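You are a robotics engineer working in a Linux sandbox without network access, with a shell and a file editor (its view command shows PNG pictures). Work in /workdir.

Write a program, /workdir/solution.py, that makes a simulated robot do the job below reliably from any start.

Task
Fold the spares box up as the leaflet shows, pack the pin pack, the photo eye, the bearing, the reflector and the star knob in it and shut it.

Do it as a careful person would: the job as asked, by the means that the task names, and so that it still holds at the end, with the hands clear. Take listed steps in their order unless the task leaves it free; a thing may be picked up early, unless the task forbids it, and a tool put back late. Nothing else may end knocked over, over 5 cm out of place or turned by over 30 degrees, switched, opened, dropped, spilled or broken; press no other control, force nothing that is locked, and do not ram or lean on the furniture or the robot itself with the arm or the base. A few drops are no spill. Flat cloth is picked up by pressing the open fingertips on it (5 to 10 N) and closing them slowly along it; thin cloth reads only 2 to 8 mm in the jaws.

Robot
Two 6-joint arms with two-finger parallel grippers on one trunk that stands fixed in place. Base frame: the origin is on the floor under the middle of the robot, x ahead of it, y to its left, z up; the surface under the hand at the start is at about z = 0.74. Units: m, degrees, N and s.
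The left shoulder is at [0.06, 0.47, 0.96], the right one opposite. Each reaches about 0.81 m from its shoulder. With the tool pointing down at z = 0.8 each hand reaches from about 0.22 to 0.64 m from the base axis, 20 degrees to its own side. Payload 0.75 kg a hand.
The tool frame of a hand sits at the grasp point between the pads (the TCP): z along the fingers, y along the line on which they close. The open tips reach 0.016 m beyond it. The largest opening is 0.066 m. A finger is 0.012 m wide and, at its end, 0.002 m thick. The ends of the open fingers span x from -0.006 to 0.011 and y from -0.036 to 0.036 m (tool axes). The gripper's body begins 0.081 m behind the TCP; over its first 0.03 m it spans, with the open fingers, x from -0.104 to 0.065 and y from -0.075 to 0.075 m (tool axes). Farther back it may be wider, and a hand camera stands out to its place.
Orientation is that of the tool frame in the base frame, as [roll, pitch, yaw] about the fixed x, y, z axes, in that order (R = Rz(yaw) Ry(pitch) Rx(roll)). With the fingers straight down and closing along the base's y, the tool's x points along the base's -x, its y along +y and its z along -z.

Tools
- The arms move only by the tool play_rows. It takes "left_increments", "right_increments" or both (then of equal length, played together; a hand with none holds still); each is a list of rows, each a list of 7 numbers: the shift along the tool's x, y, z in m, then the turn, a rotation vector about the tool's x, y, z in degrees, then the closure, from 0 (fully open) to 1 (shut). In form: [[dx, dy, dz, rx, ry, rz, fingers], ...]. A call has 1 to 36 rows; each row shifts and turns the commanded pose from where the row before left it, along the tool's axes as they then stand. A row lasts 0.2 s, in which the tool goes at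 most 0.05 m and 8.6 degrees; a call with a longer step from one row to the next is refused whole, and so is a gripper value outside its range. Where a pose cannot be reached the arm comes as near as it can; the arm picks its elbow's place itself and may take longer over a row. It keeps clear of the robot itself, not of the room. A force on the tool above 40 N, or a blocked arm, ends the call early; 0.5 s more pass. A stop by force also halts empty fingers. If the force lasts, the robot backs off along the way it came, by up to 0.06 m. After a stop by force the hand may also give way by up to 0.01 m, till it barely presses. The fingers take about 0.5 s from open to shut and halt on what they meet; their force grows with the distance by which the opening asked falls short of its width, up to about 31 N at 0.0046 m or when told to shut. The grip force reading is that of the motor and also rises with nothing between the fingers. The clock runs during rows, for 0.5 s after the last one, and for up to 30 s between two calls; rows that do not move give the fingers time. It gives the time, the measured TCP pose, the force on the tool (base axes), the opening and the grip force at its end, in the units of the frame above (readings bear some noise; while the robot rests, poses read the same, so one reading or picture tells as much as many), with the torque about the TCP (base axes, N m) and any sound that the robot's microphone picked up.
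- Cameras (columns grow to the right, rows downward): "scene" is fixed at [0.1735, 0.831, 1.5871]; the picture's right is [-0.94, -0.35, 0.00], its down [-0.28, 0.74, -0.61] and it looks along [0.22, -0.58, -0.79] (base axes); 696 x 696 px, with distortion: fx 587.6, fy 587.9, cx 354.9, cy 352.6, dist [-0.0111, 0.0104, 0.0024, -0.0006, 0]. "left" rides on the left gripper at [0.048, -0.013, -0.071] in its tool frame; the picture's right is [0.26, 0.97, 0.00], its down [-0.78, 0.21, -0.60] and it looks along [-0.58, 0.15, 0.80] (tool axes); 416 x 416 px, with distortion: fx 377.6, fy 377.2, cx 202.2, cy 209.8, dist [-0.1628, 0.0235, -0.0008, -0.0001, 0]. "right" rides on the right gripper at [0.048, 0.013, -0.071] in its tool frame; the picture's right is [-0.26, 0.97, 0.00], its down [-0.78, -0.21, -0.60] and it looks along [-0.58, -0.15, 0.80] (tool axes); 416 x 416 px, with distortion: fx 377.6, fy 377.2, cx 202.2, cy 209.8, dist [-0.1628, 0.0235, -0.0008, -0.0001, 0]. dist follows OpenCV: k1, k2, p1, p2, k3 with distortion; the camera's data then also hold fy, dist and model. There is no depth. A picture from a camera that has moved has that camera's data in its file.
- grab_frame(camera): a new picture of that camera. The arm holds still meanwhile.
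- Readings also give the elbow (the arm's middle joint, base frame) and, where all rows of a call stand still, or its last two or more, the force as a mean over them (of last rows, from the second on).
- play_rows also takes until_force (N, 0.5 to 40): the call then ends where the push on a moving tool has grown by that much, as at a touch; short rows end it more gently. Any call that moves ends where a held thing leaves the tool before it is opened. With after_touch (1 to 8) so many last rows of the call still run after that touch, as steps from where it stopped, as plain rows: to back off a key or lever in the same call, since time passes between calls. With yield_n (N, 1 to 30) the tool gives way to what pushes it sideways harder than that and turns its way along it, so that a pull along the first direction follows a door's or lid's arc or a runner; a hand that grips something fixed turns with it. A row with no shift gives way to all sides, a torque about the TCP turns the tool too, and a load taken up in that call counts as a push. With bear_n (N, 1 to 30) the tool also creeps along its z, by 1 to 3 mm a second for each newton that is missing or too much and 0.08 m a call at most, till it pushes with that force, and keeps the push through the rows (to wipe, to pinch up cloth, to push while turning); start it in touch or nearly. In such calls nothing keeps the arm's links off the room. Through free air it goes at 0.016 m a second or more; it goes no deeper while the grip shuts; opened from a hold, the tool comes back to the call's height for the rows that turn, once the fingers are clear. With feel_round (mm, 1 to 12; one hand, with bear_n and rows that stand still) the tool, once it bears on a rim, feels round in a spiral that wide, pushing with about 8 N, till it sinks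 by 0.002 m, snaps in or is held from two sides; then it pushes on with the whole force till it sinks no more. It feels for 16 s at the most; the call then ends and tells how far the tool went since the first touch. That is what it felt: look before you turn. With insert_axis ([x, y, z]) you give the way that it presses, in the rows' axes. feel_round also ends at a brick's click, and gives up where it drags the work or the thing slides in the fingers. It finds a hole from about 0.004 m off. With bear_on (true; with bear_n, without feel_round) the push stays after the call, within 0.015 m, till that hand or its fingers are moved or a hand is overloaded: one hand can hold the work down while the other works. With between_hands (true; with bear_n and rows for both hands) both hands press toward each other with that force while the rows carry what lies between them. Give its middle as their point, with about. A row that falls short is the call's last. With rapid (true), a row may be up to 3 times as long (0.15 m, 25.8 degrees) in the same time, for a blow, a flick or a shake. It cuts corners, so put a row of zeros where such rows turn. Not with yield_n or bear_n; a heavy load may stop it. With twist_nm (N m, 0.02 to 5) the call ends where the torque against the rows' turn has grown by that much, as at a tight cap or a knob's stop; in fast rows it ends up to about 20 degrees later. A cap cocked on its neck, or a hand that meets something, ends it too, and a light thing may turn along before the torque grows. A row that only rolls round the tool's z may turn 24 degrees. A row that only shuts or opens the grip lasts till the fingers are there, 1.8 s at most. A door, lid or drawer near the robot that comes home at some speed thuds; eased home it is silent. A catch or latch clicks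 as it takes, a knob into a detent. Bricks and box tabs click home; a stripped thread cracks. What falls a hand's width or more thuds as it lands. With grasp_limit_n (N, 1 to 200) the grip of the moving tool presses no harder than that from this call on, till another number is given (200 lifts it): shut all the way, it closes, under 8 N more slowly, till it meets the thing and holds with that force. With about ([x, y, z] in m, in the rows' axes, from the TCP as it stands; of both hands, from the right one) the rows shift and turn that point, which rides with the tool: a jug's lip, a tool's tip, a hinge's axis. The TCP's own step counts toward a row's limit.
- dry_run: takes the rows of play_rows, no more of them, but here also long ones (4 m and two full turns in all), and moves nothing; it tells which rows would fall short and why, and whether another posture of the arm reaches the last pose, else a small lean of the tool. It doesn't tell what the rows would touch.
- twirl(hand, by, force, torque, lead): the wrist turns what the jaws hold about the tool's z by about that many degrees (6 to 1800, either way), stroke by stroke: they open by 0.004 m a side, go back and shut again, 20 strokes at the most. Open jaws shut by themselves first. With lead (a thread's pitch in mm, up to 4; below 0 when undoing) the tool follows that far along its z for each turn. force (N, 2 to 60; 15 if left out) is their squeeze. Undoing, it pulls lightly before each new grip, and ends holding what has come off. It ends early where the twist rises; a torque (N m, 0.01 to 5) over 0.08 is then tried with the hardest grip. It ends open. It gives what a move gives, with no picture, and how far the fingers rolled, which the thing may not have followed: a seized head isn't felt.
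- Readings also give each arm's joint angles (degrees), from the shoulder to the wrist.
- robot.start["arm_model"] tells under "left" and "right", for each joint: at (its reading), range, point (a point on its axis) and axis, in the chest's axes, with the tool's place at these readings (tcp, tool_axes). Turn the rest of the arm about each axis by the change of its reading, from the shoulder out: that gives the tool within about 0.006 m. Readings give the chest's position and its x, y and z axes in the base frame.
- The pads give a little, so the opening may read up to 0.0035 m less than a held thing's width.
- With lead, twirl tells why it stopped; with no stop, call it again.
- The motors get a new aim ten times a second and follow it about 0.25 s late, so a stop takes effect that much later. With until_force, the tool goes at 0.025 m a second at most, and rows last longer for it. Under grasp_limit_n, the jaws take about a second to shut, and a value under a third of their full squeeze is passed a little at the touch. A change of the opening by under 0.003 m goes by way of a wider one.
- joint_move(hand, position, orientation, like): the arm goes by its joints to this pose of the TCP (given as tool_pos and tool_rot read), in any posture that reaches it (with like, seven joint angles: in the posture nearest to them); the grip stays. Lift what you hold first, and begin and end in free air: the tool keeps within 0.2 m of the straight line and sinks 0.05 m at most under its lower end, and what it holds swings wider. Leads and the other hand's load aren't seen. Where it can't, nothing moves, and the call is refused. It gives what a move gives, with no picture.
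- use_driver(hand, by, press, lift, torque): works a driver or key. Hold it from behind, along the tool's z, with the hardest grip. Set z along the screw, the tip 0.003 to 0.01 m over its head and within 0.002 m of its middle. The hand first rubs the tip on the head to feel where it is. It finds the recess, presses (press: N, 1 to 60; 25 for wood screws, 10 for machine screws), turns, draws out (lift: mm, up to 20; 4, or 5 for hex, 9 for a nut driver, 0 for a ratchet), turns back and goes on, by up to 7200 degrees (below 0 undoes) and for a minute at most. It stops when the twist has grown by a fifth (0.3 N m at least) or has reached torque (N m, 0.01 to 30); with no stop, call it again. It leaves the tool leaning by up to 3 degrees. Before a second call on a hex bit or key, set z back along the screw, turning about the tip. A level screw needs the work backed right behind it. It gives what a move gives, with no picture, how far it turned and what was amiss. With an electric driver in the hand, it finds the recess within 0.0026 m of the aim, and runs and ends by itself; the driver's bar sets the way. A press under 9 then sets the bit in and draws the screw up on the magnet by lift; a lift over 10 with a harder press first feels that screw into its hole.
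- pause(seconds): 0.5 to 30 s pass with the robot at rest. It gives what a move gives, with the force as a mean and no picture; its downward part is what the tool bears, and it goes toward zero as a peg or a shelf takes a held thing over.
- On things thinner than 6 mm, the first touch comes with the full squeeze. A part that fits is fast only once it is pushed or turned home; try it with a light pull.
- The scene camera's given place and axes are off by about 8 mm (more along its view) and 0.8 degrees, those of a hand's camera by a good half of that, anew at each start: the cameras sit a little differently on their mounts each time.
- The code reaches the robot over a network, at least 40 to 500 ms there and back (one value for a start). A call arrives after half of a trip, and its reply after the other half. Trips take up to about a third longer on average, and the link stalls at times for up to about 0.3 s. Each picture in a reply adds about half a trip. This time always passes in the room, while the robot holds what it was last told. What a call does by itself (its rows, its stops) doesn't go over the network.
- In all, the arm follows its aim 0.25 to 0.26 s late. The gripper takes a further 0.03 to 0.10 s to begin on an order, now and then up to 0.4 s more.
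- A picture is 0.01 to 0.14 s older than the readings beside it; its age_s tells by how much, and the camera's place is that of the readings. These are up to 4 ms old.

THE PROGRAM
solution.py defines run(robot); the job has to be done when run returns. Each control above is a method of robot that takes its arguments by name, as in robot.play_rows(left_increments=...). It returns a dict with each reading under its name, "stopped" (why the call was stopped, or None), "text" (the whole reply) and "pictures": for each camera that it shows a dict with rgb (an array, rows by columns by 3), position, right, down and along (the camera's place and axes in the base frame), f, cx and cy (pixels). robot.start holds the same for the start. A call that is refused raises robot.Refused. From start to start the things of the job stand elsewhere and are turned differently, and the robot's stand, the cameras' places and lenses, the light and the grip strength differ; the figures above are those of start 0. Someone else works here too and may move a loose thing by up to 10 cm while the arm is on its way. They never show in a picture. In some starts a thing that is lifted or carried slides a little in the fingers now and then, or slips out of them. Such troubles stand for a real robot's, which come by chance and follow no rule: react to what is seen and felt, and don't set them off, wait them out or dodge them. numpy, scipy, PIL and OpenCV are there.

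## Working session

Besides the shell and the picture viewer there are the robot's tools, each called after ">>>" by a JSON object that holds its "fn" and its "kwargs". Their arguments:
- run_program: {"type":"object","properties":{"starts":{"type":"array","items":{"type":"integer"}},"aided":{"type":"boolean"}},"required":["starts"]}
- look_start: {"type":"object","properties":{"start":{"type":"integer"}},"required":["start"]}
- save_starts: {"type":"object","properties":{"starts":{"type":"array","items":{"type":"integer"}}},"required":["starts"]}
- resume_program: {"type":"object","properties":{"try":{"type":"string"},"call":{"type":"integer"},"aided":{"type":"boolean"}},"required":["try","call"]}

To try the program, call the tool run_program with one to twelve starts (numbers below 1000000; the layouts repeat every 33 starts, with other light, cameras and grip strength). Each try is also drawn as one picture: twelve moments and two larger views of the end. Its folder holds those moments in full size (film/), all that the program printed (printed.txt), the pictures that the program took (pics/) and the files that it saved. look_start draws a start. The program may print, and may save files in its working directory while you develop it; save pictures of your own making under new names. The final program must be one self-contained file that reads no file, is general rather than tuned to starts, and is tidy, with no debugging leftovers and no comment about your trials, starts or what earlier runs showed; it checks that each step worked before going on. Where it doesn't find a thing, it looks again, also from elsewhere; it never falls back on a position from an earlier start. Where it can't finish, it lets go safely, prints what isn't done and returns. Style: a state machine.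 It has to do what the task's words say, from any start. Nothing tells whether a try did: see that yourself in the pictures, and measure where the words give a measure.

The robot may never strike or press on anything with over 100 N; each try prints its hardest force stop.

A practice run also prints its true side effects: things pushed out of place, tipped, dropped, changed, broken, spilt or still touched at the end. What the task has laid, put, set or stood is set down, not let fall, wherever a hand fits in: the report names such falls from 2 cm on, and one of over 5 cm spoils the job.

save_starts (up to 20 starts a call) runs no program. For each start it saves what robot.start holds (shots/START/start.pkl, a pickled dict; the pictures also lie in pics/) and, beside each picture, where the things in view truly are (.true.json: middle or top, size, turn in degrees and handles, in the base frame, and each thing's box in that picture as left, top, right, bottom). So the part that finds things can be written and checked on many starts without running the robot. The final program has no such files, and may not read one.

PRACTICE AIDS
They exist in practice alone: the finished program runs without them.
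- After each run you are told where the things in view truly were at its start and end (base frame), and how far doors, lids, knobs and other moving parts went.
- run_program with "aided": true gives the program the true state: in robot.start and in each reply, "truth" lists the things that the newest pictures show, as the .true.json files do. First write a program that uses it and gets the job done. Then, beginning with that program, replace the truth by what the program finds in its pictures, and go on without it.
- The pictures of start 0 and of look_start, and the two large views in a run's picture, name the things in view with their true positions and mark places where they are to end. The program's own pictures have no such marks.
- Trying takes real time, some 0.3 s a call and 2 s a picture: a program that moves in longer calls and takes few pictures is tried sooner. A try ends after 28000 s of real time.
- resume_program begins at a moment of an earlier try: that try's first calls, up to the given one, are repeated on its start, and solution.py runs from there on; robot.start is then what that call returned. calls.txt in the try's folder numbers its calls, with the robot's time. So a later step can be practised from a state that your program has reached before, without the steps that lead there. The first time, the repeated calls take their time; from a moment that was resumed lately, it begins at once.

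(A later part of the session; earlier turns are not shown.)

>>> {"fn": "run_program", "kwargs": {"starts": [0,20,19,25], "aided": true}}

```text
start 0: the program ran to its end; ended at 75 s after 27 calls; force stops 0; side effects: none; picture: runs/083_start0/film.png
truly, at the start (base frame, m): spares box middle [0.439, 0.421, 0.741], turned -176.0 degrees; pin pack middle [0.587, -0.02, 0.751], turned 88.0 degrees; spares box inside top [0.439, 0.419, 0.743], turned -176.0 degrees; photo eye middle [0.301, 0.008, 0.75], turned 129.0 degrees; bearing middle [0.299, -0.185, 0.748], turned -128.0 degrees; reflector middle [0.555, 0.072, 0.748], turned -17.0 degrees; star knob middle [0.346, 0.077, 0.752], turned -86.0 degrees; spares box back wall middle [0.445, 0.32, 0.741], turned to -0.0 degrees (shut 90.0, open 0.0); spares box right side middle [0.33, 0.414, 0.741], turned to 0.0 degrees (shut 90.0, open 0.0); spares box right back ear middle [0.336, 0.314, 0.741], turned to 0.0 degrees (shut 90.0, open 0.0); spares box front wall middle [0.433, 0.523, 0.741], turned to -0.0 degrees (shut 90.0, open 0.0); spares box left side middle [0.548, 0.428, 0.741], turned to 0.0 degrees (shut 90.0, open 0.0); spares box left back ear middle [0.554, 0.327, 0.741], turned to 0.0 degrees (shut 90.0, open 0.0); spares box right front ear middle [0.324, 0.519, 0.741], turned to -0.0 degrees (shut 90.0, open 0.0); spares box lid middle [0.451, 0.223, 0.741], turned to 0.0 degrees (shut 90.0, open 0.0); spares box wall top middle [0.431, 0.549, 0.741], turned to -0.0 degrees (shut 90.0, open 0.0)
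truly, at the end (base frame, m): spares box middle [0.439, 0.421, 0.741], turned -176.0 degrees; pin pack middle [0.587, -0.02, 0.751], turned 88.0 degrees; spares box inside top [0.439, 0.419, 0.743], turned -176.0 degrees; photo eye middle [0.301, 0.008, 0.75], turned 129.0 degrees; bearing middle [0.299, -0.185, 0.748], turned -128.0 degrees; reflector middle [0.555, 0.072, 0.748], turned -17.0 degrees; star knob middle [0.346, 0.077, 0.752], turned -86.0 degrees; spares box right lid wing middle [0.352, 0.214, 0.741], turned to 0.0 degrees (shut 90.0, open 0.0); spares box right back ear middle [0.336, 0.314, 0.741], turned to 0.0 degrees (shut 90.0, open 0.0); spares box right side middle [0.33, 0.414, 0.741], turned to 0.0 degrees (shut 90.0, open 0.0)
truly, parts that move: spares box back wall turns from 90 (shut) to 0 (open) degrees: -0 at the start, -0 to -0 on the way, -0 at the end; spares box right side turns from 90 (shut) to 0 (open) degrees: 0 at the start, 0 to 0 on the way, 0 at the end; spares box right back ear turns from 90 (shut) to 0 (open) degrees: 0 at the start, 0 to 0 on the way, 0 at the end; spares box front wall turns from 90 (shut) to 0 (open) degrees: -0 at the start, -0 to -0 on the way, -0 at the end; spares box left side turns from 90 (shut) to 0 (open) degrees: 0 at the start, 0 to 0 on the way, 0 at the end; spares box left back ear turns from 90 (shut) to 0 (open) degrees: 0 at the start, 0 to 0 on the way, 0 at the end; spares box right front ear turns from 90 (shut) to 0 (open) degrees: -0 at the start, -0 to -0 on the way, -0 at the end; spares box lid turns from 90 (shut) to 0 (open) degrees: 0 at the start, 0 to 0 on the way, 0 at the end
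#3 finding the box and the parts: the box is not to be seen
#4 finding the box and the parts: the box is not to be seen
#5 finding the box and the parts: the box is not to be seen
find_box right False [405.5 213.    0. ] 0 err[ 33.5 208. ] -176.0 
find_box right True [438.8 423.    0. ] -177 err[ 0.2 -2. ] 1.2 
find_box scene True [439.8 409.8  -0. ] -176 err[-0.8 11.2] -0.2 
END #27 t=74 real 96s cpu 8s make_room {'survey': 4, 'calibrate': 2, 'make_room': 1}

start 20: the program ran to its end; ended at 83 s after 31 calls; force stops 0; side effects: none; picture: runs/083_start20/film.png
truly, at the start (base frame, m): spares box middle [0.351, 0.315, 0.741], turned 158.0 degrees; pin pack middle [0.444, -0.174, 0.751], turned 161.0 degrees; spares box inside top [0.35, 0.314, 0.743], turned 158.0 degrees; photo eye middle [0.457, -0.299, 0.75], turned -71.0 degrees; bearing middle [0.324, -0.124, 0.748], turned 99.0 degrees; reflector middle [0.486, -0.084, 0.748], turned -93.0 degrees; star knob middle [0.559, 0.003, 0.752], turned 154.0 degrees; spares box left side middle [0.452, 0.275, 0.741], turned to 0.0 degrees (shut 90.0, open 0.0); spares box left front ear middle [0.491, 0.371, 0.741], turned to -0.0 degrees (shut 90.0, open 0.0); spares box left back ear middle [0.414, 0.181, 0.741], turned to 0.0 degrees (shut 90.0, open 0.0); spares box front wall middle [0.389, 0.41, 0.741], turned to -0.0 degrees (shut 90.0, open 0.0); spares box back wall middle [0.313, 0.221, 0.741], turned to -0.0 degrees (shut 90.0, open 0.0); spares box wall top middle [0.398, 0.434, 0.741], turned to -0.0 degrees (shut 90.0, open 0.0); spares box inner wall middle [0.408, 0.457, 0.741], turned to 0.0 degrees (shut 90.0, open 0.0); spares box right side middle [0.25, 0.356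, 0.741], turned to 0.0 degrees (shut 90.0, open 0.0); spares box left lid wing middle [0.368, 0.092, 0.741], turned to 0.0 degrees (shut 90.0, open 0.0)
truly, at the end (base frame, m): spares box middle [0.351, 0.315, 0.741], turned 158.0 degrees; pin pack middle [0.444, -0.174, 0.751], turned 161.0 degrees; spares box inside top [0.35, 0.314, 0.743], turned 158.0 degrees; photo eye middle [0.457, -0.299, 0.75], turned -71.0 degrees; bearing middle [0.324, -0.124, 0.748], turned 99.0 degrees; reflector middle [0.486, -0.084, 0.748], turned -93.0 degrees; star knob middle [0.559, 0.003, 0.752], turned 154.0 degrees; spares box right lid wing middle [0.184, 0.165, 0.741], turned to 0.0 degrees (shut 90.0, open 0.0); spares box right back ear middle [0.212, 0.262, 0.741], turned to 0.0 degrees (shut 90.0, open 0.0); spares box lid middle [0.277, 0.131, 0.741], turned to -0.0 degrees (shut 90.0, open 0.0); spares box right side middle [0.25, 0.356, 0.741], turned to 0.0 degrees (shut 90.0, open 0.0); spares box lid flap middle [0.243, 0.046, 0.741], turned to 0.0 degrees (shut 90.0, open 0.0); spares box back wall middle [0.313, 0.221, 0.741], turned to -0.0 degrees (shut 90.0, open 0.0); spares box left lid wing middle [0.368, 0.092, 0.741], turned to 0.0 degrees (shut 90.0, open 0.0); spares box right front ear middle [0.289, 0.453, 0.741], turned to -0.0 degrees (shut 90.0, open 0.0); spares box left back ear middle [0.414, 0.181, 0.741], turned to 0.0 degrees (shut 90.0, open 0.0)
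truly, parts that move: spares box left side turns from 90 (shut) to 0 (open) degrees: 0 at the start, 0 to 0 on the way, 0 at the end; spares box left front ear turns from 90 (shut) to 0 (open) degrees: -0 at the start, -0 to -0 on the way, -0 at the end; spares box left back ear turns from 90 (shut) to 0 (open) degrees: 0 at the start, 0 to 0 on the way, 0 at the end; spares box front wall turns from 90 (shut) to 0 (open) degrees: -0 at the start, -0 to -0 on the way, -0 at the end; spares box back wall turns from 90 (shut) to 0 (open) degrees: -0 at the start, -0 to -0 on the way, -0 at the end; spares box wall top turns from 90 (shut) to 0 (open) degrees: -0 at the start, -0 to -0 on the way, -0 at the end; spares box inner wall turns from 90 (shut) to 0 (open) degrees: 0 at the start, 0 to 0 on the way, 0 at the end; spares box right side turns from 90 (shut) to 0 (open) degrees: 0 at the start, 0 to 0 on the way, 0 at the end
#3 finding the box and the parts: the box is not to be seen
#4 finding the box and the parts: the box is not to be seen
#5 finding the box and the parts: the box is not to be seen
find_box right False [425.5 131.8   0. ] 0 err[-74.5 183.2] 158.0 
find_box right True [332.2 311.9   0. ] 160 err[18.8  3.1] -2.2 
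find_box scene True [346.1 302.3  -0. ] 158 err[ 4.9 12.7] -0.3 
END #31 t=82 real 101s cpu 8s make_room {'survey': 4, 'calibrate': 2, 'make_room': 1}

start 19: the program ran to its end; ended at 58 s after 26 calls; force stops 0; side effects: none; picture: runs/083_start19/film.png
truly, at the start (base frame, m): spares box middle [0.475, 0.309, 0.741], turned 49.0 degrees; pin pack middle [0.308, -0.049, 0.751], turned 70.0 degrees; spares box inside top [0.474, 0.31, 0.743], turned 49.0 degrees; photo eye middle [0.418, -0.16, 0.75], turned 166.0 degrees; bearing middle [0.4, 0.001, 0.748], turned 81.0 degrees; reflector middle [0.498, -0.082, 0.748], turned 93.0 degrees; star knob middle [0.578, -0.026, 0.752], turned 65.0 degrees; spares box left side middle [0.404, 0.226, 0.741], turned to 0.0 degrees (shut 90.0, open 0.0); spares box left back ear middle [0.328, 0.292, 0.741], turned to 0.0 degrees (shut 90.0, open 0.0); spares box left front ear middle [0.484, 0.159, 0.741], turned to -0.0 degrees (shut 90.0, open 0.0); spares box left lid wing middle [0.258, 0.364, 0.741], turned to 0.0 degrees (shut 90.0, open 0.0); spares box back wall middle [0.398, 0.375, 0.741], turned to -0.0 degrees (shut 90.0, open 0.0); spares box front wall middle [0.553, 0.243, 0.741], turned to -0.0 degrees (shut 90.0, open 0.0); spares box lid middle [0.324, 0.438, 0.741], turned to -0.0 degrees (shut 90.0, open 0.0); spares box wall top middle [0.572, 0.226, 0.741], turned to -0.0 degrees (shut 90.0, open 0.0); spares box inner wall middle [0.592, 0.21, 0.741], turned to 0.0 degrees (shut 90.0, open 0.0)
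truly, at the end (base frame, m): spares box middle [0.475, 0.309, 0.741], turned 49.0 degrees; pin pack middle [0.308, -0.049, 0.751], turned 70.0 degrees; spares box inside top [0.474, 0.31, 0.743], turned 49.0 degrees; photo eye middle [0.418, -0.16, 0.75], turned 166.0 degrees; bearing middle [0.4, 0.001, 0.748], turned 81.0 degrees; reflector middle [0.498, -0.082, 0.748], turned 93.0 degrees; star knob middle [0.578, -0.026, 0.752], turned 65.0 degrees; spares box left lid wing middle [0.258, 0.364, 0.741], turned to 0.0 degrees (shut 90.0, open 0.0); spares box left back ear middle [0.328, 0.292, 0.741], turned to 0.0 degrees (shut 90.0, open 0.0); spares box lid flap middle [0.254, 0.498, 0.741], turned to 0.0 degrees (shut 90.0, open 0.0); spares box left side middle [0.404, 0.226, 0.741], turned to 0.0 degrees (shut 90.0, open 0.0); spares box lid middle [0.324, 0.438, 0.741], turned to -0.0 degrees (shut 90.0, open 0.0); spares box back wall middle [0.398, 0.375, 0.741], turned to -0.0 degrees (shut 90.0, open 0.0)
truly, parts that move: spares box left side turns from 90 (shut) to 0 (open) degrees: 0 at the start, 0 to 0 on the way, 0 at the end; spares box left back ear turns from 90 (shut) to 0 (open) degrees: 0 at the start, 0 to 0 on the way, 0 at the end; spares box left front ear turns from 90 (shut) to 0 (open) degrees: -0 at the start, -0 to -0 on the way, -0 at the end; spares box left lid wing turns from 90 (shut) to 0 (open) degrees: 0 at the start, 0 to 0 on the way, 0 at the end; spares box back wall turns from 90 (shut) to 0 (open) degrees: -0 at the start, -0 to -0 on the way, -0 at the end; spares box front wall turns from 90 (shut) to 0 (open) degrees: -0 at the start, -0 to -0 on the way, -0 at the end; spares box lid turns from 90 (shut)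 to 0 (open) degrees: -0 at the start, -0 to -0 on the way, -0 at the end; spares box wall top turns from 90 (shut) to 0 (open) degrees: -0 at the start, -0 to -0 on the way, -0 at the end
#3 finding the box and the parts: the box is not to be seen
#4 finding the box and the parts: the box is not to be seen
#5 finding the box and the parts: the box is not to be seen
find_box right False [533.3 123.3   0. ] 0 err[-58.3 185.7] 49.0 
find_box right True [402.1 337.2  -0. ] 57 err[ 72.9 -28.2] -8.3 
find_box scene True [479.4 311.5  -0. ] 49 err[-4.4 -2.5] -0.3 
END #26 t=58 real 81s cpu 8s make_room {'survey': 4, 'calibrate': 2, 'make_room': 1}

start 25: the program ran to its end; ended at 66 s after 28 calls; force stops 0; side effects: none; picture: runs/083_start25/film.png
truly, at the start (base frame, m): spares box middle [0.329, 0.401, 0.741], turned 3.0 degrees; pin pack middle [0.514, -0.089, 0.751], turned -82.0 degrees; spares box inside top [0.329, 0.403, 0.743], turned 3.0 degrees; photo eye middle [0.438, 0.027, 0.75], turned 6.0 degrees; bearing middle [0.472, 0.122, 0.748], turned 95.0 degrees; reflector middle [0.387, 0.165, 0.748], turned 67.0 degrees; star knob middle [0.317, 0.108, 0.752], turned 127.0 degrees; spares box back wall middle [0.323, 0.503, 0.741], turned to -0.0 degrees (shut 90.0, open 0.0); spares box left side middle [0.22, 0.395, 0.741], turned to -0.0 degrees (shut 90.0, open 0.0); spares box front wall middle [0.335, 0.3, 0.741], turned to -0.0 degrees (shut 90.0, open 0.0); spares box left back ear middle [0.215, 0.496, 0.741], turned to 0.0 degrees (shut 90.0, open 0.0); spares box right side middle [0.438, 0.407, 0.741], turned to 0.0 degrees (shut 90.0, open 0.0); spares box inner wall middle [0.338, 0.248, 0.741], turned to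 0.0 degrees (shut 90.0, open 0.0); spares box wall top middle [0.336, 0.274, 0.741], turned to -0.0 degrees (shut 90.0, open 0.0); spares box left front ear middle [0.226, 0.291, 0.741], turned to -0.0 degrees (shut 90.0, open 0.0); spares box right back ear middle [0.432, 0.508, 0.741], turned to 0.0 degrees (shut 90.0, open 0.0)
truly, at the end (base frame, m): spares box middle [0.329, 0.401, 0.741], turned 3.0 degrees; pin pack middle [0.514, -0.089, 0.751], turned -82.0 degrees; spares box inside top [0.329, 0.403, 0.743], turned 3.0 degrees; photo eye middle [0.438, 0.027, 0.75], turned 6.0 degrees; bearing middle [0.472, 0.122, 0.748], turned 95.0 degrees; reflector middle [0.387, 0.165, 0.748], turned 67.0 degrees; star knob middle [0.317, 0.108, 0.752], turned 127.0 degrees; spares box left front ear middle [0.226, 0.291, 0.741], turned to -0.0 degrees (shut 90.0, open 0.0); spares box left side middle [0.22, 0.395, 0.741], turned to -0.0 degrees (shut 90.0, open 0.0); spares box inner wall middle [0.338, 0.248, 0.741], turned to 0.0 degrees (shut 90.0, open 0.0); spares box wall top middle [0.336, 0.274, 0.741], turned to -0.0 degrees (shut 90.0, open 0.0); spares box front wall middle [0.335, 0.3, 0.741], turned to -0.0 degrees (shut 90.0, open 0.0); spares box left back ear middle [0.215, 0.496, 0.741], turned to 0.0 degrees (shut 90.0, open 0.0); inert cartridge middle [0.277, -0.635, 0.754], turned 3.0 degrees; inert cartridge middle [0.311, -0.635, 0.754], turned 3.0 degrees
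truly, parts that move: spares box back wall turns from 90 (shut) to 0 (open) degrees: -0 at the start, -0 to -0 on the way, -0 at the end; spares box left side turns from 90 (shut) to 0 (open) degrees: -0 at the start, -0 to -0 on the way, -0 at the end; spares box front wall turns from 90 (shut) to 0 (open) degrees: -0 at the start, -0 to -0 on the way, -0 at the end; spares box left back ear turns from 90 (shut) to 0 (open) degrees: 0 at the start, 0 to 0 on the way, 0 at the end; spares box right side turns from 90 (shut) to 0 (open) degrees: 0 at the start, 0 to 0 on the way, 0 at the end; spares box inner wall turns from 90 (shut) to 0 (open) degrees: 0 at the start, 0 to 0 on the way, 0 at the end; spares box wall top turns from 90 (shut) to 0 (open) degrees: -0 at the start, -0 to -0 on the way, -0 at the end; spares box left front ear turns from 90 (shut) to 0 (open) degrees: -0 at the start, -0 to -0 on the way, -0 at the end
#3 finding the box and the parts: the box is not to be seen
#4 finding the box and the parts: the box is not to be seen
#5 finding the box and the parts: the box is not to be seen
find_box right False [355.  316.9   0. ] 0 err[-26.   84.1] 3.0 
find_box right False [355.  316.9   0. ] 0 err[-26.   84.1] 3.0 
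find_box left True [328.7 401.   -0. ] 4 err[0.3 0. ] -1.4 
find_box scene True [318.8 385.4   0. ] 3 err[10.2 15.6] -0.2 
END #28 t=66 real 90s cpu 9s make_room {'survey': 4, 'calibrate': 2, 'make_room': 1}
```

```bash
cd /workdir; ./mk final; cp -r lib lib_084; cp solution.py tmp/final_084.py; md5sum solution.py; head -20 solution.py; tail -5 solution.py
```

```text
4fc7b644fbb7c2a0e8fec6f941cbd2a1  solution.py
"""Folds up the spares box, packs the five spare parts into it and shuts it.

A model of the blank is fitted to the pictures, which tells where the box stands, how far each crease is folded
and how far the arms' readings are off. The job itself is the state machine Job at the end of the file.
"""
import copy
import re
from collections import Counter, namedtuple
from itertools import product

import cv2
import numpy as np
from scipy.spatial.transform import Rotation

# Lengths are in millimetres and angles in degrees; heights count from the table top.
TABLE_HEIGHT = 740.0
X, Y, Z = np.eye(3)


# ---------------------------------------------------------------- geometry
        return None


def run(robot):
    Job(robot).run()
```

>>> {"fn": "run_program", "kwargs": {"starts": [100,101,102,103,104,105,106,107,108,109,110,111], "aided": false}}

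```text
start 100: the program ran to its end; ended at 1031 s after 529 calls; force stops 0; side effects: none; picture: runs/084_start100/film.png
truly, at the start (base frame, m): spares box middle [0.429, 0.36, 0.741], turned 48.0 degrees; pin pack middle [0.542, -0.042, 0.751], turned -145.0 degrees; spares box inside top [0.428, 0.361, 0.743], turned 48.0 degrees; photo eye middle [0.369, 0.0, 0.75], turned -64.0 degrees; bearing middle [0.393, 0.09, 0.748], turned 26.0 degrees; reflector middle [0.55, 0.062, 0.748], turned -120.0 degrees; star knob middle [0.268, 0.086, 0.752], turned 146.0 degrees; pierced side plate middle [0.5, -0.64, 0.825], turned 0.0 degrees; inert cartridge middle [0.413, -0.585, 0.754], turned 3.0 degrees; inert cartridge middle [0.379, -0.585, 0.754], turned 3.0 degrees; inert cartridge middle [0.345, -0.585, 0.754], turned 3.0 degrees; pierced side plate middle [0.55, -0.64, 0.825], turned 0.0 degrees; grooved rubber pad middle [0.345, -0.585, 0.745], turned -90.0 degrees; slotted plate stand middle [0.525, -0.64, 0.754], turned -90.0 degrees; spares box back wall middle [0.354, 0.428, 0.741], turned to -0.0 degrees (shut 90.0, open 0.0); spares box right back ear middle [0.428, 0.508, 0.741], turned to 0.0 degrees (shut 90.0, open 0.0)
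truly, at the end (base frame, m): spares box middle [0.389, 0.001, 0.741], turned -2.0 degrees; pin pack middle [0.335, 0.004, 0.754], turned -93.0 degrees; spares box inside top [0.389, 0.003, 0.743], turned -2.0 degrees; photo eye middle [0.377, -0.022, 0.753], turned -99.0 degrees; bearing middle [0.427, -0.033, 0.751], turned 53.0 degrees; reflector middle [0.44, 0.022, 0.751], turned -93.0 degrees; star knob middle [0.386, 0.043, 0.755], turned 139.0 degrees; inert cartridge middle [0.311, -0.585, 0.754], turned 3.0 degrees; inert cartridge middle [0.345, -0.585, 0.754], turned 3.0 degrees; inert cartridge middle [0.277, -0.585, 0.754], turned 3.0 degrees; inert cartridge middle [0.379, -0.585, 0.754], turned 3.0 degrees; grooved rubber pad middle [0.345, -0.585, 0.745], turned -90.0 degrees; inert cartridge middle [0.413, -0.585, 0.754], turned 3.0 degrees; pierced side plate middle [0.5, -0.64, 0.825], turned 0.0 degrees; pierced side plate middle [0.55, -0.64, 0.825], turned 0.0 degrees; slotted plate stand middle [0.525, -0.64, 0.754], turned -90.0 degrees
truly, parts that move: spares box back wall turns from 90 (shut) to 0 (open) degrees: -0 at the start, -0.3 to 91 on the way, 88.4 at the end; spares box right back ear turns from 90 (shut) to 0 (open) degrees: 0 at the start, -53.2 to 172 on the way, 97.4 at the end; spares box right lid wing turns from 90 (shut) to 0 (open) degrees: 0 at the start, 0 to 167.6 on the way, 97.9 at the end; spares box lid flap turns from 90 (shut) to 0 (open) degrees: 0 at the start, 0 to 114.1 on the way, 86 at the end; spares box lid turns from 90 (shut) to 0 (open) degrees: -0 at the start, -0.8 to 93.9 on the way, 93.9 at the end; spares box left side turns from 90 (shut) to 0 (open) degrees: 0 at the start, 0 to 155.4 on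 the way, 90.3 at the end; spares box front wall turns from 90 (shut) to 0 (open) degrees: -0 at the start, -0.2 to 90 on the way, 89.4 at the end; spares box left back ear turns from 90 (shut) to 0 (open) degrees: 0 at the start, -61.1 to 172 on the way, 97.8 at the end
Trouble while folding in the front ears: there is no way to move the reflector
Trouble while folding in the front ears: there is no way to move the reflector
The box is folded, packed and shut.

start 101: the program ran to its end; ended at 1239 s after 628 calls; force stops 2, the hardest at 48 N; side effects: sp knob was dropped, not set down; star knob was let fall 5 cm into its place; picture: runs/084_start101/film.png
truly, at the start (base frame, m): spares box middle [0.368, 0.387, 0.741], turned -2.0 degrees; pin pack middle [0.563, -0.045, 0.751], turned 57.0 degrees; spares box inside top [0.368, 0.388, 0.743], turned -2.0 degrees; photo eye middle [0.362, -0.099, 0.75], turned 10.0 degrees; bearing middle [0.375, 0.086, 0.748], turned 12.0 degrees; reflector middle [0.52, 0.165, 0.748], turned 10.0 degrees; star knob middle [0.475, 0.027, 0.752], turned 130.0 degrees; spares box right side middle [0.477, 0.383, 0.741], turned to 0.0 degrees (shut 90.0, open 0.0); spares box right front ear middle [0.473, 0.279, 0.741], turned to -0.0 degrees (shut 90.0, open 0.0); spares box front wall middle [0.364, 0.285, 0.741], turned to -0.0 degrees (shut 90.0, open 0.0); spares box wall top middle [0.363, 0.259, 0.741], turned to -0.0 degrees (shut 90.0, open 0.0); spares box inner wall middle [0.362, 0.234, 0.741], turned to 0.0 degrees (shut 90.0, open 0.0); spares box right back ear middle [0.48, 0.484, 0.741], turned to 0.0 degrees (shut 90.0, open 0.0); spares box back wall middle [0.371, 0.488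, 0.741], turned to -0.0 degrees (shut 90.0, open 0.0); spares box left front ear middle [0.255, 0.286, 0.741], turned to -0.0 degrees (shut 90.0, open 0.0); spares box left side middle [0.259, 0.391, 0.741], turned to -0.0 degrees (shut 90.0, open 0.0)
truly, at the end (base frame, m): spares box middle [0.384, -0.013, 0.741], turned 1.0 degrees; pin pack middle [0.335, -0.017, 0.754], turned 88.0 degrees; spares box inside top [0.384, -0.011, 0.743], turned 1.0 degrees; photo eye middle [0.374, -0.029, 0.753], turned 83.0 degrees; bearing middle [0.425, -0.045, 0.751], turned 45.0 degrees; reflector middle [0.428, 0.016, 0.751], turned -88.0 degrees; star knob middle [0.369, 0.021, 0.755], turned 162.0 degrees; spares box wall top middle [0.385, -0.089, 0.787], turned to 80.7 degrees (shut 90.0, open 0.0); spares box front wall middle [0.385, -0.092, 0.764], turned to 89.4 degrees (shut 90.0, open 0.0); spares box inner wall middle [0.385, -0.085, 0.765], turned to 98.3 degrees (shut 90.0, open 0.0); spares box left side middle [0.298, -0.014, 0.764], turned to 90.9 degrees (shut 90.0, open 0.0); spares box left lid wing middle [0.304, -0.01, 0.767], turned to 97.6 degrees (shut 90.0, open 0.0); spares box lid middle [0.384, -0.007, 0.784], turned to 93.7 degrees (shut 90.0, open 0.0); spares box right front ear middle [0.443, -0.088, 0.764], turned to 89.6 degrees (shut 90.0, open 0.0); spares box left back ear middle [0.322, 0.058, 0.763], turned to 98.9 degrees (shut 90.0, open 0.0); spares box back wall middle [0.383, 0.067, 0.764], turned to 88.4 degrees (shut 90.0, open 0.0)
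truly, parts that move: spares box right side turns from 90 (shut) to 0 (open) degrees: 0 at the start, 0 to 152.1 on the way, 89.9 at the end; spares box right front ear turns from 90 (shut) to 0 (open) degrees: -0 at the start, -49.7 to 152.4 on the way, 89.6 at the end; spares box front wall turns from 90 (shut) to 0 (open) degrees: -0 at the start, -0.2 to 89.9 on the way, 89.4 at the end; spares box wall top turns from 90 (shut) to 0 (open) degrees: -0 at the start, -0.1 to 97.3 on the way, 80.7 at the end; spares box inner wall turns from 90 (shut) to 0 (open) degrees: 0 at the start, -0.1 to 109.1 on the way, 98.3 at the end; spares box right back ear turns from 90 (shut) to 0 (open) degrees: 0 at the start, -49.6 to 172 on the way, 97.7 at the end; spares box back wall turns from 90 (shut) to 0 (open) degrees: -0 at the start, -0.5 to 91 on the way, 88.4 at the end; spares box left front ear turns from 90 (shut) to 0 (open) degrees: -0 at the start, -60.8 to 146.5 on the way, 89.6 at the end
Trouble while packing the parts: stopped in row 3 (right hand): the held thing left the tool; the commanded pose is now the measured one
Trouble while packing the parts: the photo eye is not rightly in the fingers
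Trouble while packing the parts: stopped in row 1 (right hand): the held thing left the tool; the commanded pose is now the measured one
The box is folded, packed and shut.

start 102: the program ran to its end; ended at 1145 s after 583 calls; force stops 1, the hardest at 40 N; side effects: none; picture: runs/084_start102/film.png
truly, at the start (base frame, m): spares box middle [0.397, 0.281, 0.741], turned -20.0 degrees; pin pack middle [0.423, -0.139, 0.751], turned -86.0 degrees; spares box inside top [0.398, 0.283, 0.743], turned -20.0 degrees; photo eye middle [0.506, -0.061, 0.75], turned -136.0 degrees; bearing middle [0.578, -0.204, 0.748], turned 11.0 degrees; reflector middle [0.572, 0.019, 0.748], turned -24.0 degrees; star knob middle [0.427, 0.003, 0.752], turned -128.0 degrees; spares box front wall middle [0.362, 0.186, 0.741], turned to -0.0 degrees (shut 90.0, open 0.0); spares box wall top middle [0.354, 0.161, 0.741], turned to -0.0 degrees (shut 90.0, open 0.0); spares box left front ear middle [0.259, 0.221, 0.741], turned to -0.0 degrees (shut 90.0, open 0.0); spares box left side middle [0.295, 0.319, 0.741], turned to 0.0 degrees (shut 90.0, open 0.0); spares box inner wall middle [0.345, 0.138, 0.741], turned to 0.0 degrees (shut 90.0, open 0.0); spares box right front ear middle [0.464, 0.146, 0.741], turned to -0.0 degrees (shut 90.0, open 0.0); spares box right side middle [0.5, 0.244, 0.741], turned to 0.0 degrees (shut 90.0, open 0.0); spares box back wall middle [0.432, 0.377, 0.741], turned to -0.0 degrees (shut 90.0, open 0.0); spares box left back ear middle [0.33, 0.414, 0.741], turned to 0.0 degrees (shut 90.0, open 0.0)
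truly, at the end (base frame, m): spares box middle [0.389, -0.01, 0.741], turned 1.0 degrees; pin pack middle [0.333, -0.01, 0.754], turned -89.0 degrees; spares box inside top [0.389, -0.008, 0.743], turned 1.0 degrees; photo eye middle [0.377, -0.036, 0.753], turned -92.0 degrees; bearing middle [0.428, -0.037, 0.751], turned 75.0 degrees; reflector middle [0.436, 0.02, 0.751], turned -90.0 degrees; star knob middle [0.383, 0.026, 0.755], turned -118.0 degrees; spares box wall top middle [0.391, -0.086, 0.787], turned to 80.2 degrees (shut 90.0, open 0.0); spares box front wall middle [0.391, -0.089, 0.764], turned to 89.4 degrees (shut 90.0, open 0.0); spares box inner wall middle [0.391, -0.082, 0.766], turned to 98.8 degrees (shut 90.0, open 0.0); spares box left side middle [0.303, -0.012, 0.764], turned to 90.4 degrees (shut 90.0, open 0.0); spares box left lid wing middle [0.308, -0.008, 0.767], turned to 95.0 degrees (shut 90.0, open 0.0); spares box lid middle [0.389, -0.004, 0.784], turned to 93.5 degrees (shut 90.0, open 0.0); spares box right front ear middle [0.449, -0.084, 0.764], turned to 89.6 degrees (shut 90.0, open 0.0); spares box left back ear middle [0.326, 0.06, 0.764], turned to 99.5 degrees (shut 90.0, open 0.0); spares box back wall middle [0.387, 0.07, 0.764], turned to 88.6 degrees (shut 90.0, open 0.0)
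truly, parts that move: spares box front wall turns from 90 (shut) to 0 (open) degrees: -0 at the start, -0.2 to 90.3 on the way, 89.4 at the end; spares box wall top turns from 90 (shut) to 0 (open) degrees: -0 at the start, -0.1 to 97.2 on the way, 80.2 at the end; spares box left front ear turns from 90 (shut) to 0 (open) degrees: -0 at the start, -39.9 to 145.6 on the way, 89.6 at the end; spares box left side turns from 90 (shut) to 0 (open) degrees: 0 at the start, 0 to 149.4 on the way, 90.4 at the end; spares box inner wall turns from 90 (shut) to 0 (open) degrees: 0 at the start, -0.1 to 109.2 on the way, 98.8 at the end; spares box right front ear turns from 90 (shut) to 0 (open) degrees: -0 at the start, -37 to 151.9 on the way, 89.6 at the end; spares box right side turns from 90 (shut) to 0 (open) degrees: 0 at the start, 0 to 150.7 on the way, 89.9 at the end; spares box back wall turns from 90 (shut) to 0 (open) degrees: -0 at the start, -0.6 to 91.4 on the way, 88.6 at the end
The box is folded, packed and shut.

start 103: the program ran to its end; ended at 1556 s after 693 calls; force stops 5, the hardest at 47 N; side effects: none; picture: runs/084_start103/film.png
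truly, at the start (base frame, m): spares box middle [0.376, 0.266, 0.741], turned -20.0 degrees; pin pack middle [0.409, -0.298, 0.751], turned 103.0 degrees; spares box inside top [0.376, 0.267, 0.743], turned -20.0 degrees; photo eye middle [0.289, 0.007, 0.75], turned -153.0 degrees; bearing middle [0.549, -0.149, 0.748], turned -130.0 degrees; reflector middle [0.356, -0.171, 0.748], turned -69.0 degrees; star knob middle [0.423, -0.037, 0.752], turned 49.0 degrees; spares box wall top middle [0.331, 0.146, 0.741], turned to -0.0 degrees (shut 90.0, open 0.0); spares box inner wall middle [0.323, 0.122, 0.741], turned to 0.0 degrees (shut 90.0, open 0.0); spares box front wall middle [0.34, 0.17, 0.741], turned to -0.0 degrees (shut 90.0, open 0.0); spares box left front ear middle [0.237, 0.206, 0.741], turned to -0.0 degrees (shut 90.0, open 0.0); spares box right front ear middle [0.442, 0.13, 0.741], turned to -0.0 degrees (shut 90.0, open 0.0); spares box left side middle [0.273, 0.304, 0.741], turned to 0.0 degrees (shut 90.0, open 0.0); spares box right side middle [0.478, 0.228, 0.741], turned to 0.0 degrees (shut 90.0, open 0.0); spares box back wall middle [0.411, 0.361, 0.741], turned to -0.0 degrees (shut 90.0, open 0.0); spares box left back ear middle [0.308, 0.398, 0.741], turned to 0.0 degrees (shut 90.0, open 0.0)
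truly, at the end (base frame, m): spares box middle [0.367, -0.01, 0.741], turned 0.0 degrees; spares box wall top middle [0.367, -0.086, 0.787], turned to 80.1 degrees (shut 90.0, open 0.0); spares box front wall middle [0.367, -0.089, 0.764], turned to 89.5 degrees (shut 90.0, open 0.0); spares box inner wall middle [0.367, -0.082, 0.766], turned to 98.9 degrees (shut 90.0, open 0.0); spares box lid flap middle [0.367, -0.078, 0.763], turned to 86.2 degrees (shut 90.0, open 0.0); spares box left side middle [0.281, -0.011, 0.764], turned to 90.8 degrees (shut 90.0, open 0.0); spares box left lid wing middle [0.288, -0.007, 0.767], turned to 99.7 degrees (shut 90.0, open 0.0); spares box lid middle [0.367, -0.004, 0.784], turned to 93.7 degrees (shut 90.0, open 0.0); spares box back wall middle [0.367, 0.07, 0.764], turned to 88.5 degrees (shut 90.0, open 0.0); spares box right back ear middle [0.428, 0.062, 0.764], turned to 98.3 degrees (shut 90.0, open 0.0); spares box right lid wing middle [0.447, -0.006, 0.766], turned to 96.7 degrees (shut 90.0, open 0.0); spares box right side middle [0.454, -0.01, 0.764], turned to 89.9 degrees (shut 90.0, open 0.0)
truly, parts that move: spares box wall top turns from 90 (shut) to 0 (open) degrees: -0 at the start, -0.1 to 98.1 on the way, 80.1 at the end; spares box inner wall turns from 90 (shut) to 0 (open) degrees: 0 at the start, -0.3 to 109.4 on the way, 98.9 at the end; spares box front wall turns from 90 (shut) to 0 (open) degrees: -0 at the start, -0.2 to 90 on the way, 89.5 at the end; spares box left front ear turns from 90 (shut) to 0 (open) degrees: -0 at the start, -60.9 to 145.6 on the way, 89.6 at the end; spares box right front ear turns from 90 (shut) to 0 (open) degrees: -0 at the start, -43.9 to 152.9 on the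 way, 89.6 at the end; spares box left side turns from 90 (shut) to 0 (open) degrees: 0 at the start, 0 to 155.2 on the way, 90.8 at the end; spares box right side turns from 90 (shut) to 0 (open) degrees: 0 at the start, 0 to 152.7 on the way, 89.9 at the end; spares box back wall turns from 90 (shut) to 0 (open) degrees: -0 at the start, -0.2 to 91 on the way, 88.5 at the end
Trouble while folding up the sides: stopped in row 8 (left hand): the force on the tool passed its limit at 40 N (the readings are from after the stop); the commanded pose is now the measured one
The box is folded, packed and shut.

start 104: the program ran to its end; ended at 1524 s after 461 calls; force stops 0; side effects: none; picture: runs/084_start104/film.png
truly, at the start (base frame, m): spares box middle [0.39, 0.252, 0.741], turned -12.0 degrees; pin pack middle [0.293, -0.069, 0.751], turned 50.0 degrees; spares box inside top [0.39, 0.253, 0.743], turned -12.0 degrees; photo eye middle [0.428, 0.016, 0.75], turned 73.0 degrees; bearing middle [0.51, 0.016, 0.748], turned -91.0 degrees; reflector middle [0.452, -0.184, 0.748], turned -18.0 degrees; star knob middle [0.42, -0.085, 0.752], turned 73.0 degrees; spares box left front ear middle [0.261, 0.173, 0.741], turned to -0.0 degrees (shut 90.0, open 0.0); spares box inner wall middle [0.357, 0.102, 0.741], turned to 0.0 degrees (shut 90.0, open 0.0); spares box wall top middle [0.363, 0.127, 0.741], turned to -0.0 degrees (shut 90.0, open 0.0); spares box front wall middle [0.368, 0.152, 0.741], turned to -0.0 degrees (shut 90.0, open 0.0); spares box left side middle [0.283, 0.275, 0.741], turned to 0.0 degrees (shut 90.0, open 0.0); spares box right front ear middle [0.474, 0.127, 0.741], turned to -0.0 degrees (shut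 90.0, open 0.0); spares box right side middle [0.497, 0.228, 0.741], turned to 0.0 degrees (shut 90.0, open 0.0); spares box left back ear middle [0.305, 0.373, 0.741], turned to 0.0 degrees (shut 90.0, open 0.0); spares box back wall middle [0.411, 0.351, 0.741], turned to -0.0 degrees (shut 90.0, open 0.0)
truly, at the end (base frame, m): spares box middle [0.39, 0.252, 0.741], turned -12.0 degrees; pin pack middle [0.293, -0.069, 0.751], turned 50.0 degrees; spares box inside top [0.39, 0.253, 0.743], turned -12.0 degrees; photo eye middle [0.428, 0.016, 0.75], turned 73.0 degrees; bearing middle [0.51, 0.016, 0.748], turned -91.0 degrees; reflector middle [0.452, -0.184, 0.748], turned -18.0 degrees; star knob middle [0.42, -0.085, 0.752], turned 73.0 degrees
truly, parts that move: spares box left front ear turns from 90 (shut) to 0 (open) degrees: -0 at the start, -0 to -0 on the way, -0 at the end; spares box inner wall turns from 90 (shut) to 0 (open) degrees: 0 at the start, 0 to 0 on the way, 0 at the end; spares box wall top turns from 90 (shut) to 0 (open) degrees: -0 at the start, -0 to -0 on the way, -0 at the end; spares box front wall turns from 90 (shut) to 0 (open) degrees: -0 at the start, -0 to -0 on the way, -0 at the end; spares box left side turns from 90 (shut) to 0 (open) degrees: 0 at the start, 0 to 0 on the way, 0 at the end; spares box right front ear turns from 90 (shut) to 0 (open) degrees: -0 at the start, -0 to -0 on the way, -0 at the end; spares box right side turns from 90 (shut) to 0 (open) degrees: 0 at the start, 0 to 0 on the way, 0 at the end; spares box left back ear turns from 90 (shut) to 0 (open) degrees: 0 at the start, 0 to 0 on the way, 0 at the end
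Trouble while moving the parts out of the way: the pin pack is not where it was
Trouble while moving the parts out of the way: the pin pack is not where it was
Trouble while moving the parts out of the way: the pin pack is not where it was
Trouble while moving the parts out of the way: the pin pack is not where it was
Trouble while moving the parts out of the way: the pin pack is not where it was
Trouble while moving the parts out of the way: the pin pack is not where it was
Trouble while moving the parts out of the way: the pin pack is not where it was
Trouble while moving the parts out of the way: the pin pack is not where it was
Trouble while moving the parts out of the way: the pin pack is not where it was
Trouble while moving the parts out of the way: the pin pack is not where it was
Trouble while moving the parts out of the way: the pin pack is not where it was
Trouble while moving the parts out of the way: the pin pack is not where it was
Trouble while moving the parts out of the way: the pin pack is not where it was
Trouble while moving the parts out of the way: the pin pack is not where it was
Trouble while moving the parts out of the way: the pin pack is not where it was
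Trouble while moving the parts out of the way: the pin pack is not where it was
Trouble while moving the parts out of the way: the pin pack is not where it was
Trouble while moving the parts out of the way: the pin pack is not where it was
Trouble while moving the parts out of the way: the pin pack is not where it was
Trouble while moving the parts out of the way: the pin pack is not where it was
Not done: moving the parts out of the way, folding up the sides, making room for the folded box, folding in the front ears, lifting the front wall, rolling the front wall in, folding in the back ears, creasing the wings and the flap, raising the back wall, packing the parts, shutting the lid.

start 105: the program ran to its end; ended at 1445 s after 656 calls; force stops 1, the hardest at 41 N; side effects: none; picture: runs/084_start105/film.png
truly, at the start (base frame, m): spares box middle [0.335, 0.202, 0.741], turned 12.0 degrees; pin pack middle [0.364, -0.047, 0.751], turned -42.0 degrees; spares box inside top [0.335, 0.204, 0.743], turned 12.0 degrees; photo eye middle [0.297, -0.21, 0.75], turned -80.0 degrees; bearing middle [0.461, -0.095, 0.748], turned 41.0 degrees; reflector middle [0.551, -0.054, 0.748], turned -83.0 degrees; star knob middle [0.436, -0.239, 0.752], turned 146.0 degrees; spares box left front ear middle [0.251, 0.077, 0.741], turned to -0.0 degrees (shut 90.0, open 0.0); spares box left side middle [0.229, 0.178, 0.741], turned to 0.0 degrees (shut 90.0, open 0.0); spares box front wall middle [0.357, 0.102, 0.741], turned to -0.0 degrees (shut 90.0, open 0.0); spares box wall top middle [0.363, 0.077, 0.741], turned to -0.0 degrees (shut 90.0, open 0.0); spares box inner wall middle [0.368, 0.052, 0.741], turned to 0.0 degrees (shut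 90.0, open 0.0); spares box left back ear middle [0.207, 0.277, 0.741], turned to 0.0 degrees (shut 90.0, open 0.0); spares box back wall middle [0.313, 0.301, 0.741], turned to -0.0 degrees (shut 90.0, open 0.0); spares box right front ear middle [0.464, 0.124, 0.741], turned to -0.0 degrees (shut 90.0, open 0.0); spares box right side middle [0.442, 0.225, 0.741], turned to 0.0 degrees (shut 90.0, open 0.0)
truly, at the end (base frame, m): spares box middle [0.377, -0.016, 0.741], turned 5.0 degrees; spares box wall top middle [0.384, -0.091, 0.787], turned to 79.9 degrees (shut 90.0, open 0.0); spares box left side middle [0.291, -0.024, 0.764], turned to 90.7 degrees (shut 90.0, open 0.0); spares box front wall middle [0.384, -0.095, 0.764], turned to 89.5 degrees (shut 90.0, open 0.0); spares box left lid wing middle [0.297, -0.02, 0.769], turned to 96.0 degrees (shut 90.0, open 0.0); spares box lid flap middle [0.383, -0.084, 0.768], turned to 88.1 degrees (shut 90.0, open 0.0); spares box inner wall middle [0.384, -0.088, 0.766], turned to 99.1 degrees (shut 90.0, open 0.0); spares box lid middle [0.376, -0.01, 0.786], turned to 91.7 degrees (shut 90.0, open 0.0); spares box back wall middle [0.369, 0.064, 0.764], turned to 88.3 degrees (shut 90.0, open 0.0); spares box right lid wing middle [0.456, -0.005, 0.769], turned to 97.9 degrees (shut 90.0, open 0.0); spares box right side middle [0.463, -0.008, 0.764], turned to 89.9 degrees (shut 90.0, open 0.0); spares box right back ear middle [0.431, 0.062, 0.764], turned to 98.2 degrees (shut 90.0, open 0.0)
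truly, parts that move: spares box left front ear turns from 90 (shut) to 0 (open) degrees: -0 at the start, -56.6 to 149.5 on the way, 89.6 at the end; spares box left side turns from 90 (shut) to 0 (open) degrees: 0 at the start, 0 to 154 on the way, 90.7 at the end; spares box front wall turns from 90 (shut) to 0 (open) degrees: -0 at the start, -0.2 to 90 on the way, 89.5 at the end; spares box wall top turns from 90 (shut) to 0 (open) degrees: -0 at the start, -0.1 to 97.6 on the way, 79.9 at the end; spares box inner wall turns from 90 (shut) to 0 (open) degrees: 0 at the start, -0.1 to 109.6 on the way, 99.1 at the end; spares box left back ear turns from 90 (shut) to 0 (open) degrees: 0 at the start, -56.6 to 172 on the way, 100.9 at the end; spares box back wall turns from 90 (shut) to 0 (open) degrees: -0 at the start, -0.7 to 91 on the way, 88.3 at the end; spares box right front ear turns from 90 (shut) to 0 (open) degrees: -0 at the start, -31.9 to 151 on the way, 89.9 at the end
The box is folded, packed and shut.

start 106: the program ran to its end; ended at 1209 s after 585 calls; force stops 0; side effects: none; picture: runs/084_start106/film.png
truly, at the start (base frame, m): spares box middle [0.463, 0.307, 0.741], turned 20.0 degrees; pin pack middle [0.358, 0.054, 0.751], turned 65.0 degrees; spares box inside top [0.463, 0.308, 0.743], turned 20.0 degrees; photo eye middle [0.53, -0.134, 0.75], turned 162.0 degrees; bearing middle [0.476, -0.002, 0.748], turned 134.0 degrees; reflector middle [0.552, 0.105, 0.748], turned 156.0 degrees; star knob middle [0.447, -0.08, 0.752], turned -62.0 degrees; spares box front wall middle [0.497, 0.211, 0.741], turned to -0.0 degrees (shut 90.0, open 0.0); spares box left side middle [0.36, 0.27, 0.741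], turned to 0.0 degrees (shut 90.0, open 0.0); spares box wall top middle [0.506, 0.186, 0.741], turned to -0.0 degrees (shut 90.0, open 0.0); spares box left front ear middle [0.396, 0.172, 0.741], turned to -0.0 degrees (shut 90.0, open 0.0); spares box back wall middle [0.429, 0.402, 0.741], turned to -0.0 degrees (shut 90.0, open 0.0); spares box right side middle [0.566, 0.343, 0.741], turned to 0.0 degrees (shut 90.0, open 0.0); spares box inner wall middle [0.515, 0.162, 0.741], turned to 0.0 degrees (shut 90.0, open 0.0); spares box right front ear middle [0.601, 0.245, 0.741], turned to -0.0 degrees (shut 90.0, open 0.0); spares box left back ear middle [0.327, 0.365, 0.741], turned to 0.0 degrees (shut 90.0, open 0.0)
truly, at the end (base frame, m): spares box middle [0.39, -0.007, 0.741], turned -4.0 degrees; pin pack middle [0.335, -0.002, 0.754], turned 88.0 degrees; spares box inside top [0.39, -0.006, 0.743], turned -4.0 degrees; photo eye middle [0.377, -0.03, 0.753], turned -97.0 degrees; bearing middle [0.428, -0.038, 0.751], turned 142.0 degrees; reflector middle [0.443, 0.013, 0.751], turned 92.0 degrees; star knob middle [0.39, 0.03, 0.755], turned -20.0 degrees; spares box wall top middle [0.385, -0.083, 0.787], turned to 80.5 degrees (shut 90.0, open 0.0); spares box front wall middle [0.384, -0.087, 0.764], turned to 89.4 degrees (shut 90.0, open 0.0); spares box inner wall middle [0.385, -0.079, 0.765], turned to 98.5 degrees (shut 90.0, open 0.0); spares box left back ear middle [0.334, 0.069, 0.764], turned to 98.6 degrees (shut 90.0, open 0.0); spares box left side middle [0.304, -0.001, 0.764], turned to 90.3 degrees (shut 90.0, open 0.0); spares box left lid wing middle [0.31, 0.002, 0.766], turned to 96.8 degrees (shut 90.0, open 0.0);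 spares box right front ear middle [0.442, -0.087, 0.764], turned to 89.6 degrees (shut 90.0, open 0.0); spares box lid middle [0.39, -0.001, 0.783], turned to 93.8 degrees (shut 90.0, open 0.0); spares box back wall middle [0.395, 0.072, 0.764], turned to 88.5 degrees (shut 90.0, open 0.0)
truly, parts that move: spares box front wall turns from 90 (shut) to 0 (open) degrees: -0 at the start, -0.2 to 90 on the way, 89.4 at the end; spares box left side turns from 90 (shut) to 0 (open) degrees: 0 at the start, 0 to 152.5 on the way, 90.3 at the end; spares box wall top turns from 90 (shut) to 0 (open) degrees: -0 at the start, -0.1 to 97.6 on the way, 80.5 at the end; spares box left front ear turns from 90 (shut) to 0 (open) degrees: -0 at the start, -51.7 to 145.4 on the way, 89.6 at the end; spares box back wall turns from 90 (shut) to 0 (open) degrees: -0 at the start, -0.4 to 91 on the way, 88.5 at the end; spares box right side turns from 90 (shut) to 0 (open) degrees: 0 at the start, 0 to 154.9 on the way, 89.9 at the end; spares box inner wall turns from 90 (shut) to 0 (open) degrees: 0 at the start, -0.1 to 109.9 on the way, 98.5 at the end; spares box right front ear turns from 90 (shut) to 0 (open) degrees: -0 at the start, -58.6 to 150.5 on the way, 89.6 at the end
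The box is folded, packed and shut.

start 107: the program ran to its end; ended at 817 s after 399 calls; force stops 0; side effects: none; picture: runs/084_start107/film.png
truly, at the start (base frame, m): spares box middle [0.416, 0.326, 0.741], turned -1.0 degrees; pin pack middle [0.518, -0.13, 0.751], turned -27.0 degrees; spares box inside top [0.416, 0.327, 0.743], turned -1.0 degrees; photo eye middle [0.273, -0.093, 0.75], turned -100.0 degrees; bearing middle [0.495, 0.024, 0.748], turned 135.0 degrees; reflector middle [0.583, 0.039, 0.748], turned -77.0 degrees; star knob middle [0.406, -0.022, 0.752], turned -34.0 degrees; spares box front wall middle [0.413, 0.224, 0.741], turned to -0.0 degrees (shut 90.0, open 0.0); spares box wall top middle [0.413, 0.198, 0.741], turned to -0.0 degrees (shut 90.0, open 0.0); spares box inner wall middle [0.412, 0.172, 0.741], turned to 0.0 degrees (shut 90.0, open 0.0); spares box left front ear middle [0.304, 0.224, 0.741], turned to -0.0 degrees (shut 90.0, open 0.0); spares box right front ear middle [0.522, 0.219, 0.741], turned to -0.0 degrees (shut 90.0, open 0.0); spares box left side middle [0.307, 0.328, 0.741], turned to 0.0 degrees (shut 90.0, open 0.0); spares box right side middle [0.525, 0.323, 0.741], turned to 0.0 degrees (shut 90.0, open 0.0); spares box back wall middle [0.418, 0.427, 0.741], turned to -0.0 degrees (shut 90.0, open 0.0); spares box left back ear middle [0.309, 0.429, 0.741], turned to 0.0 degrees (shut 90.0, open 0.0)
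truly, at the end (base frame, m): spares box middle [0.416, 0.326, 0.741], turned -1.0 degrees; pin pack middle [0.518, -0.13, 0.751], turned -27.0 degrees; spares box inside top [0.416, 0.327, 0.743], turned -1.0 degrees; photo eye middle [0.273, -0.093, 0.75], turned -100.0 degrees; bearing middle [0.495, 0.024, 0.748], turned 135.0 degrees; reflector middle [0.583, 0.039, 0.748], turned -77.0 degrees; star knob middle [0.406, -0.022, 0.752], turned -34.0 degrees; spares box left front ear middle [0.304, 0.224, 0.741], turned to -0.0 degrees (shut 90.0, open 0.0); spares box left side middle [0.307, 0.328, 0.741], turned to 0.0 degrees (shut 90.0, open 0.0); spares box left back ear middle [0.309, 0.429, 0.741], turned to 0.0 degrees (shut 90.0, open 0.0); spares box wall top middle [0.413, 0.198, 0.741], turned to -0.0 degrees (shut 90.0, open 0.0); spares box front wall middle [0.413, 0.224, 0.741], turned to -0.0 degrees (shut 90.0, open 0.0); spares box inner wall middle [0.412, 0.172, 0.741], turned to 0.0 degrees (shut 90.0, open 0.0); spares box back wall middle [0.418, 0.427, 0.741], turned to -0.0 degrees (shut 90.0, open 0.0); spares box left lid wing middle [0.322, 0.529, 0.741], turned to 0.0 degrees (shut 90.0, open 0.0)
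truly, parts that move: spares box front wall turns from 90 (shut) to 0 (open) degrees: -0 at the start, -0 to -0 on the way, -0 at the end; spares box wall top turns from 90 (shut) to 0 (open) degrees: -0 at the start, -0 to -0 on the way, -0 at the end; spares box inner wall turns from 90 (shut) to 0 (open) degrees: 0 at the start, 0 to 0 on the way, 0 at the end; spares box left front ear turns from 90 (shut) to 0 (open) degrees: -0 at the start, -0 to -0 on the way, -0 at the end; spares box right front ear turns from 90 (shut) to 0 (open) degrees: -0 at the start, -0 to -0 on the way, -0 at the end; spares box left side turns from 90 (shut) to 0 (open) degrees: 0 at the start, 0 to 0 on the way, 0 at the end; spares box right side turns from 90 (shut) to 0 (open) degrees: 0 at the start, 0 to 0 on the way, 0 at the end; spares box back wall turns from 90 (shut) to 0 (open) degrees: -0 at the start, -0 to -0 on the way, -0 at the end
Trouble while moving the parts out of the way: the photo eye is not where it was
Trouble while moving the parts out of the way: the photo eye is not where it was
Trouble while moving the parts out of the way: the photo eye is not where it was
Trouble while moving the parts out of the way: the photo eye is not where it was
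Trouble while moving the parts out of the way: the photo eye is not where it was
Trouble while moving the parts out of the way: the photo eye is not where it was
Trouble while moving the parts out of the way: the photo eye is not where it was
Trouble while moving the parts out of the way: the photo eye is not where it was
Trouble while moving the parts out of the way: the photo eye is not where it was
Trouble while moving the parts out of the way: the photo eye is not where it was
Trouble while moving the parts out of the way: the photo eye is not where it was
Trouble while moving the parts out of the way: the photo eye is not where it was
Trouble while moving the parts out of the way: the photo eye is not where it was
Trouble while moving the parts out of the way: the photo eye is not where it was
Trouble while moving the parts out of the way: the photo eye is not where it was
Trouble while moving the parts out of the way: the photo eye is not where it was
Trouble while moving the parts out of the way: the photo eye is not where it was
Trouble while moving the parts out of the way: the photo eye is not where it was
Trouble while moving the parts out of the way: the photo eye is not where it was
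Trouble while moving the parts out of the way: the photo eye is not where it was
Not done: moving the parts out of the way, folding up the sides, making room for the folded box, folding in the front ears, lifting the front wall, rolling the front wall in, folding in the back ears, creasing the wings and the flap, raising the back wall, packing the parts, shutting the lid.

start 108: the program ran to its end; ended at 1025 s after 535 calls; force stops 0; side effects: none; picture: runs/084_start108/film.png
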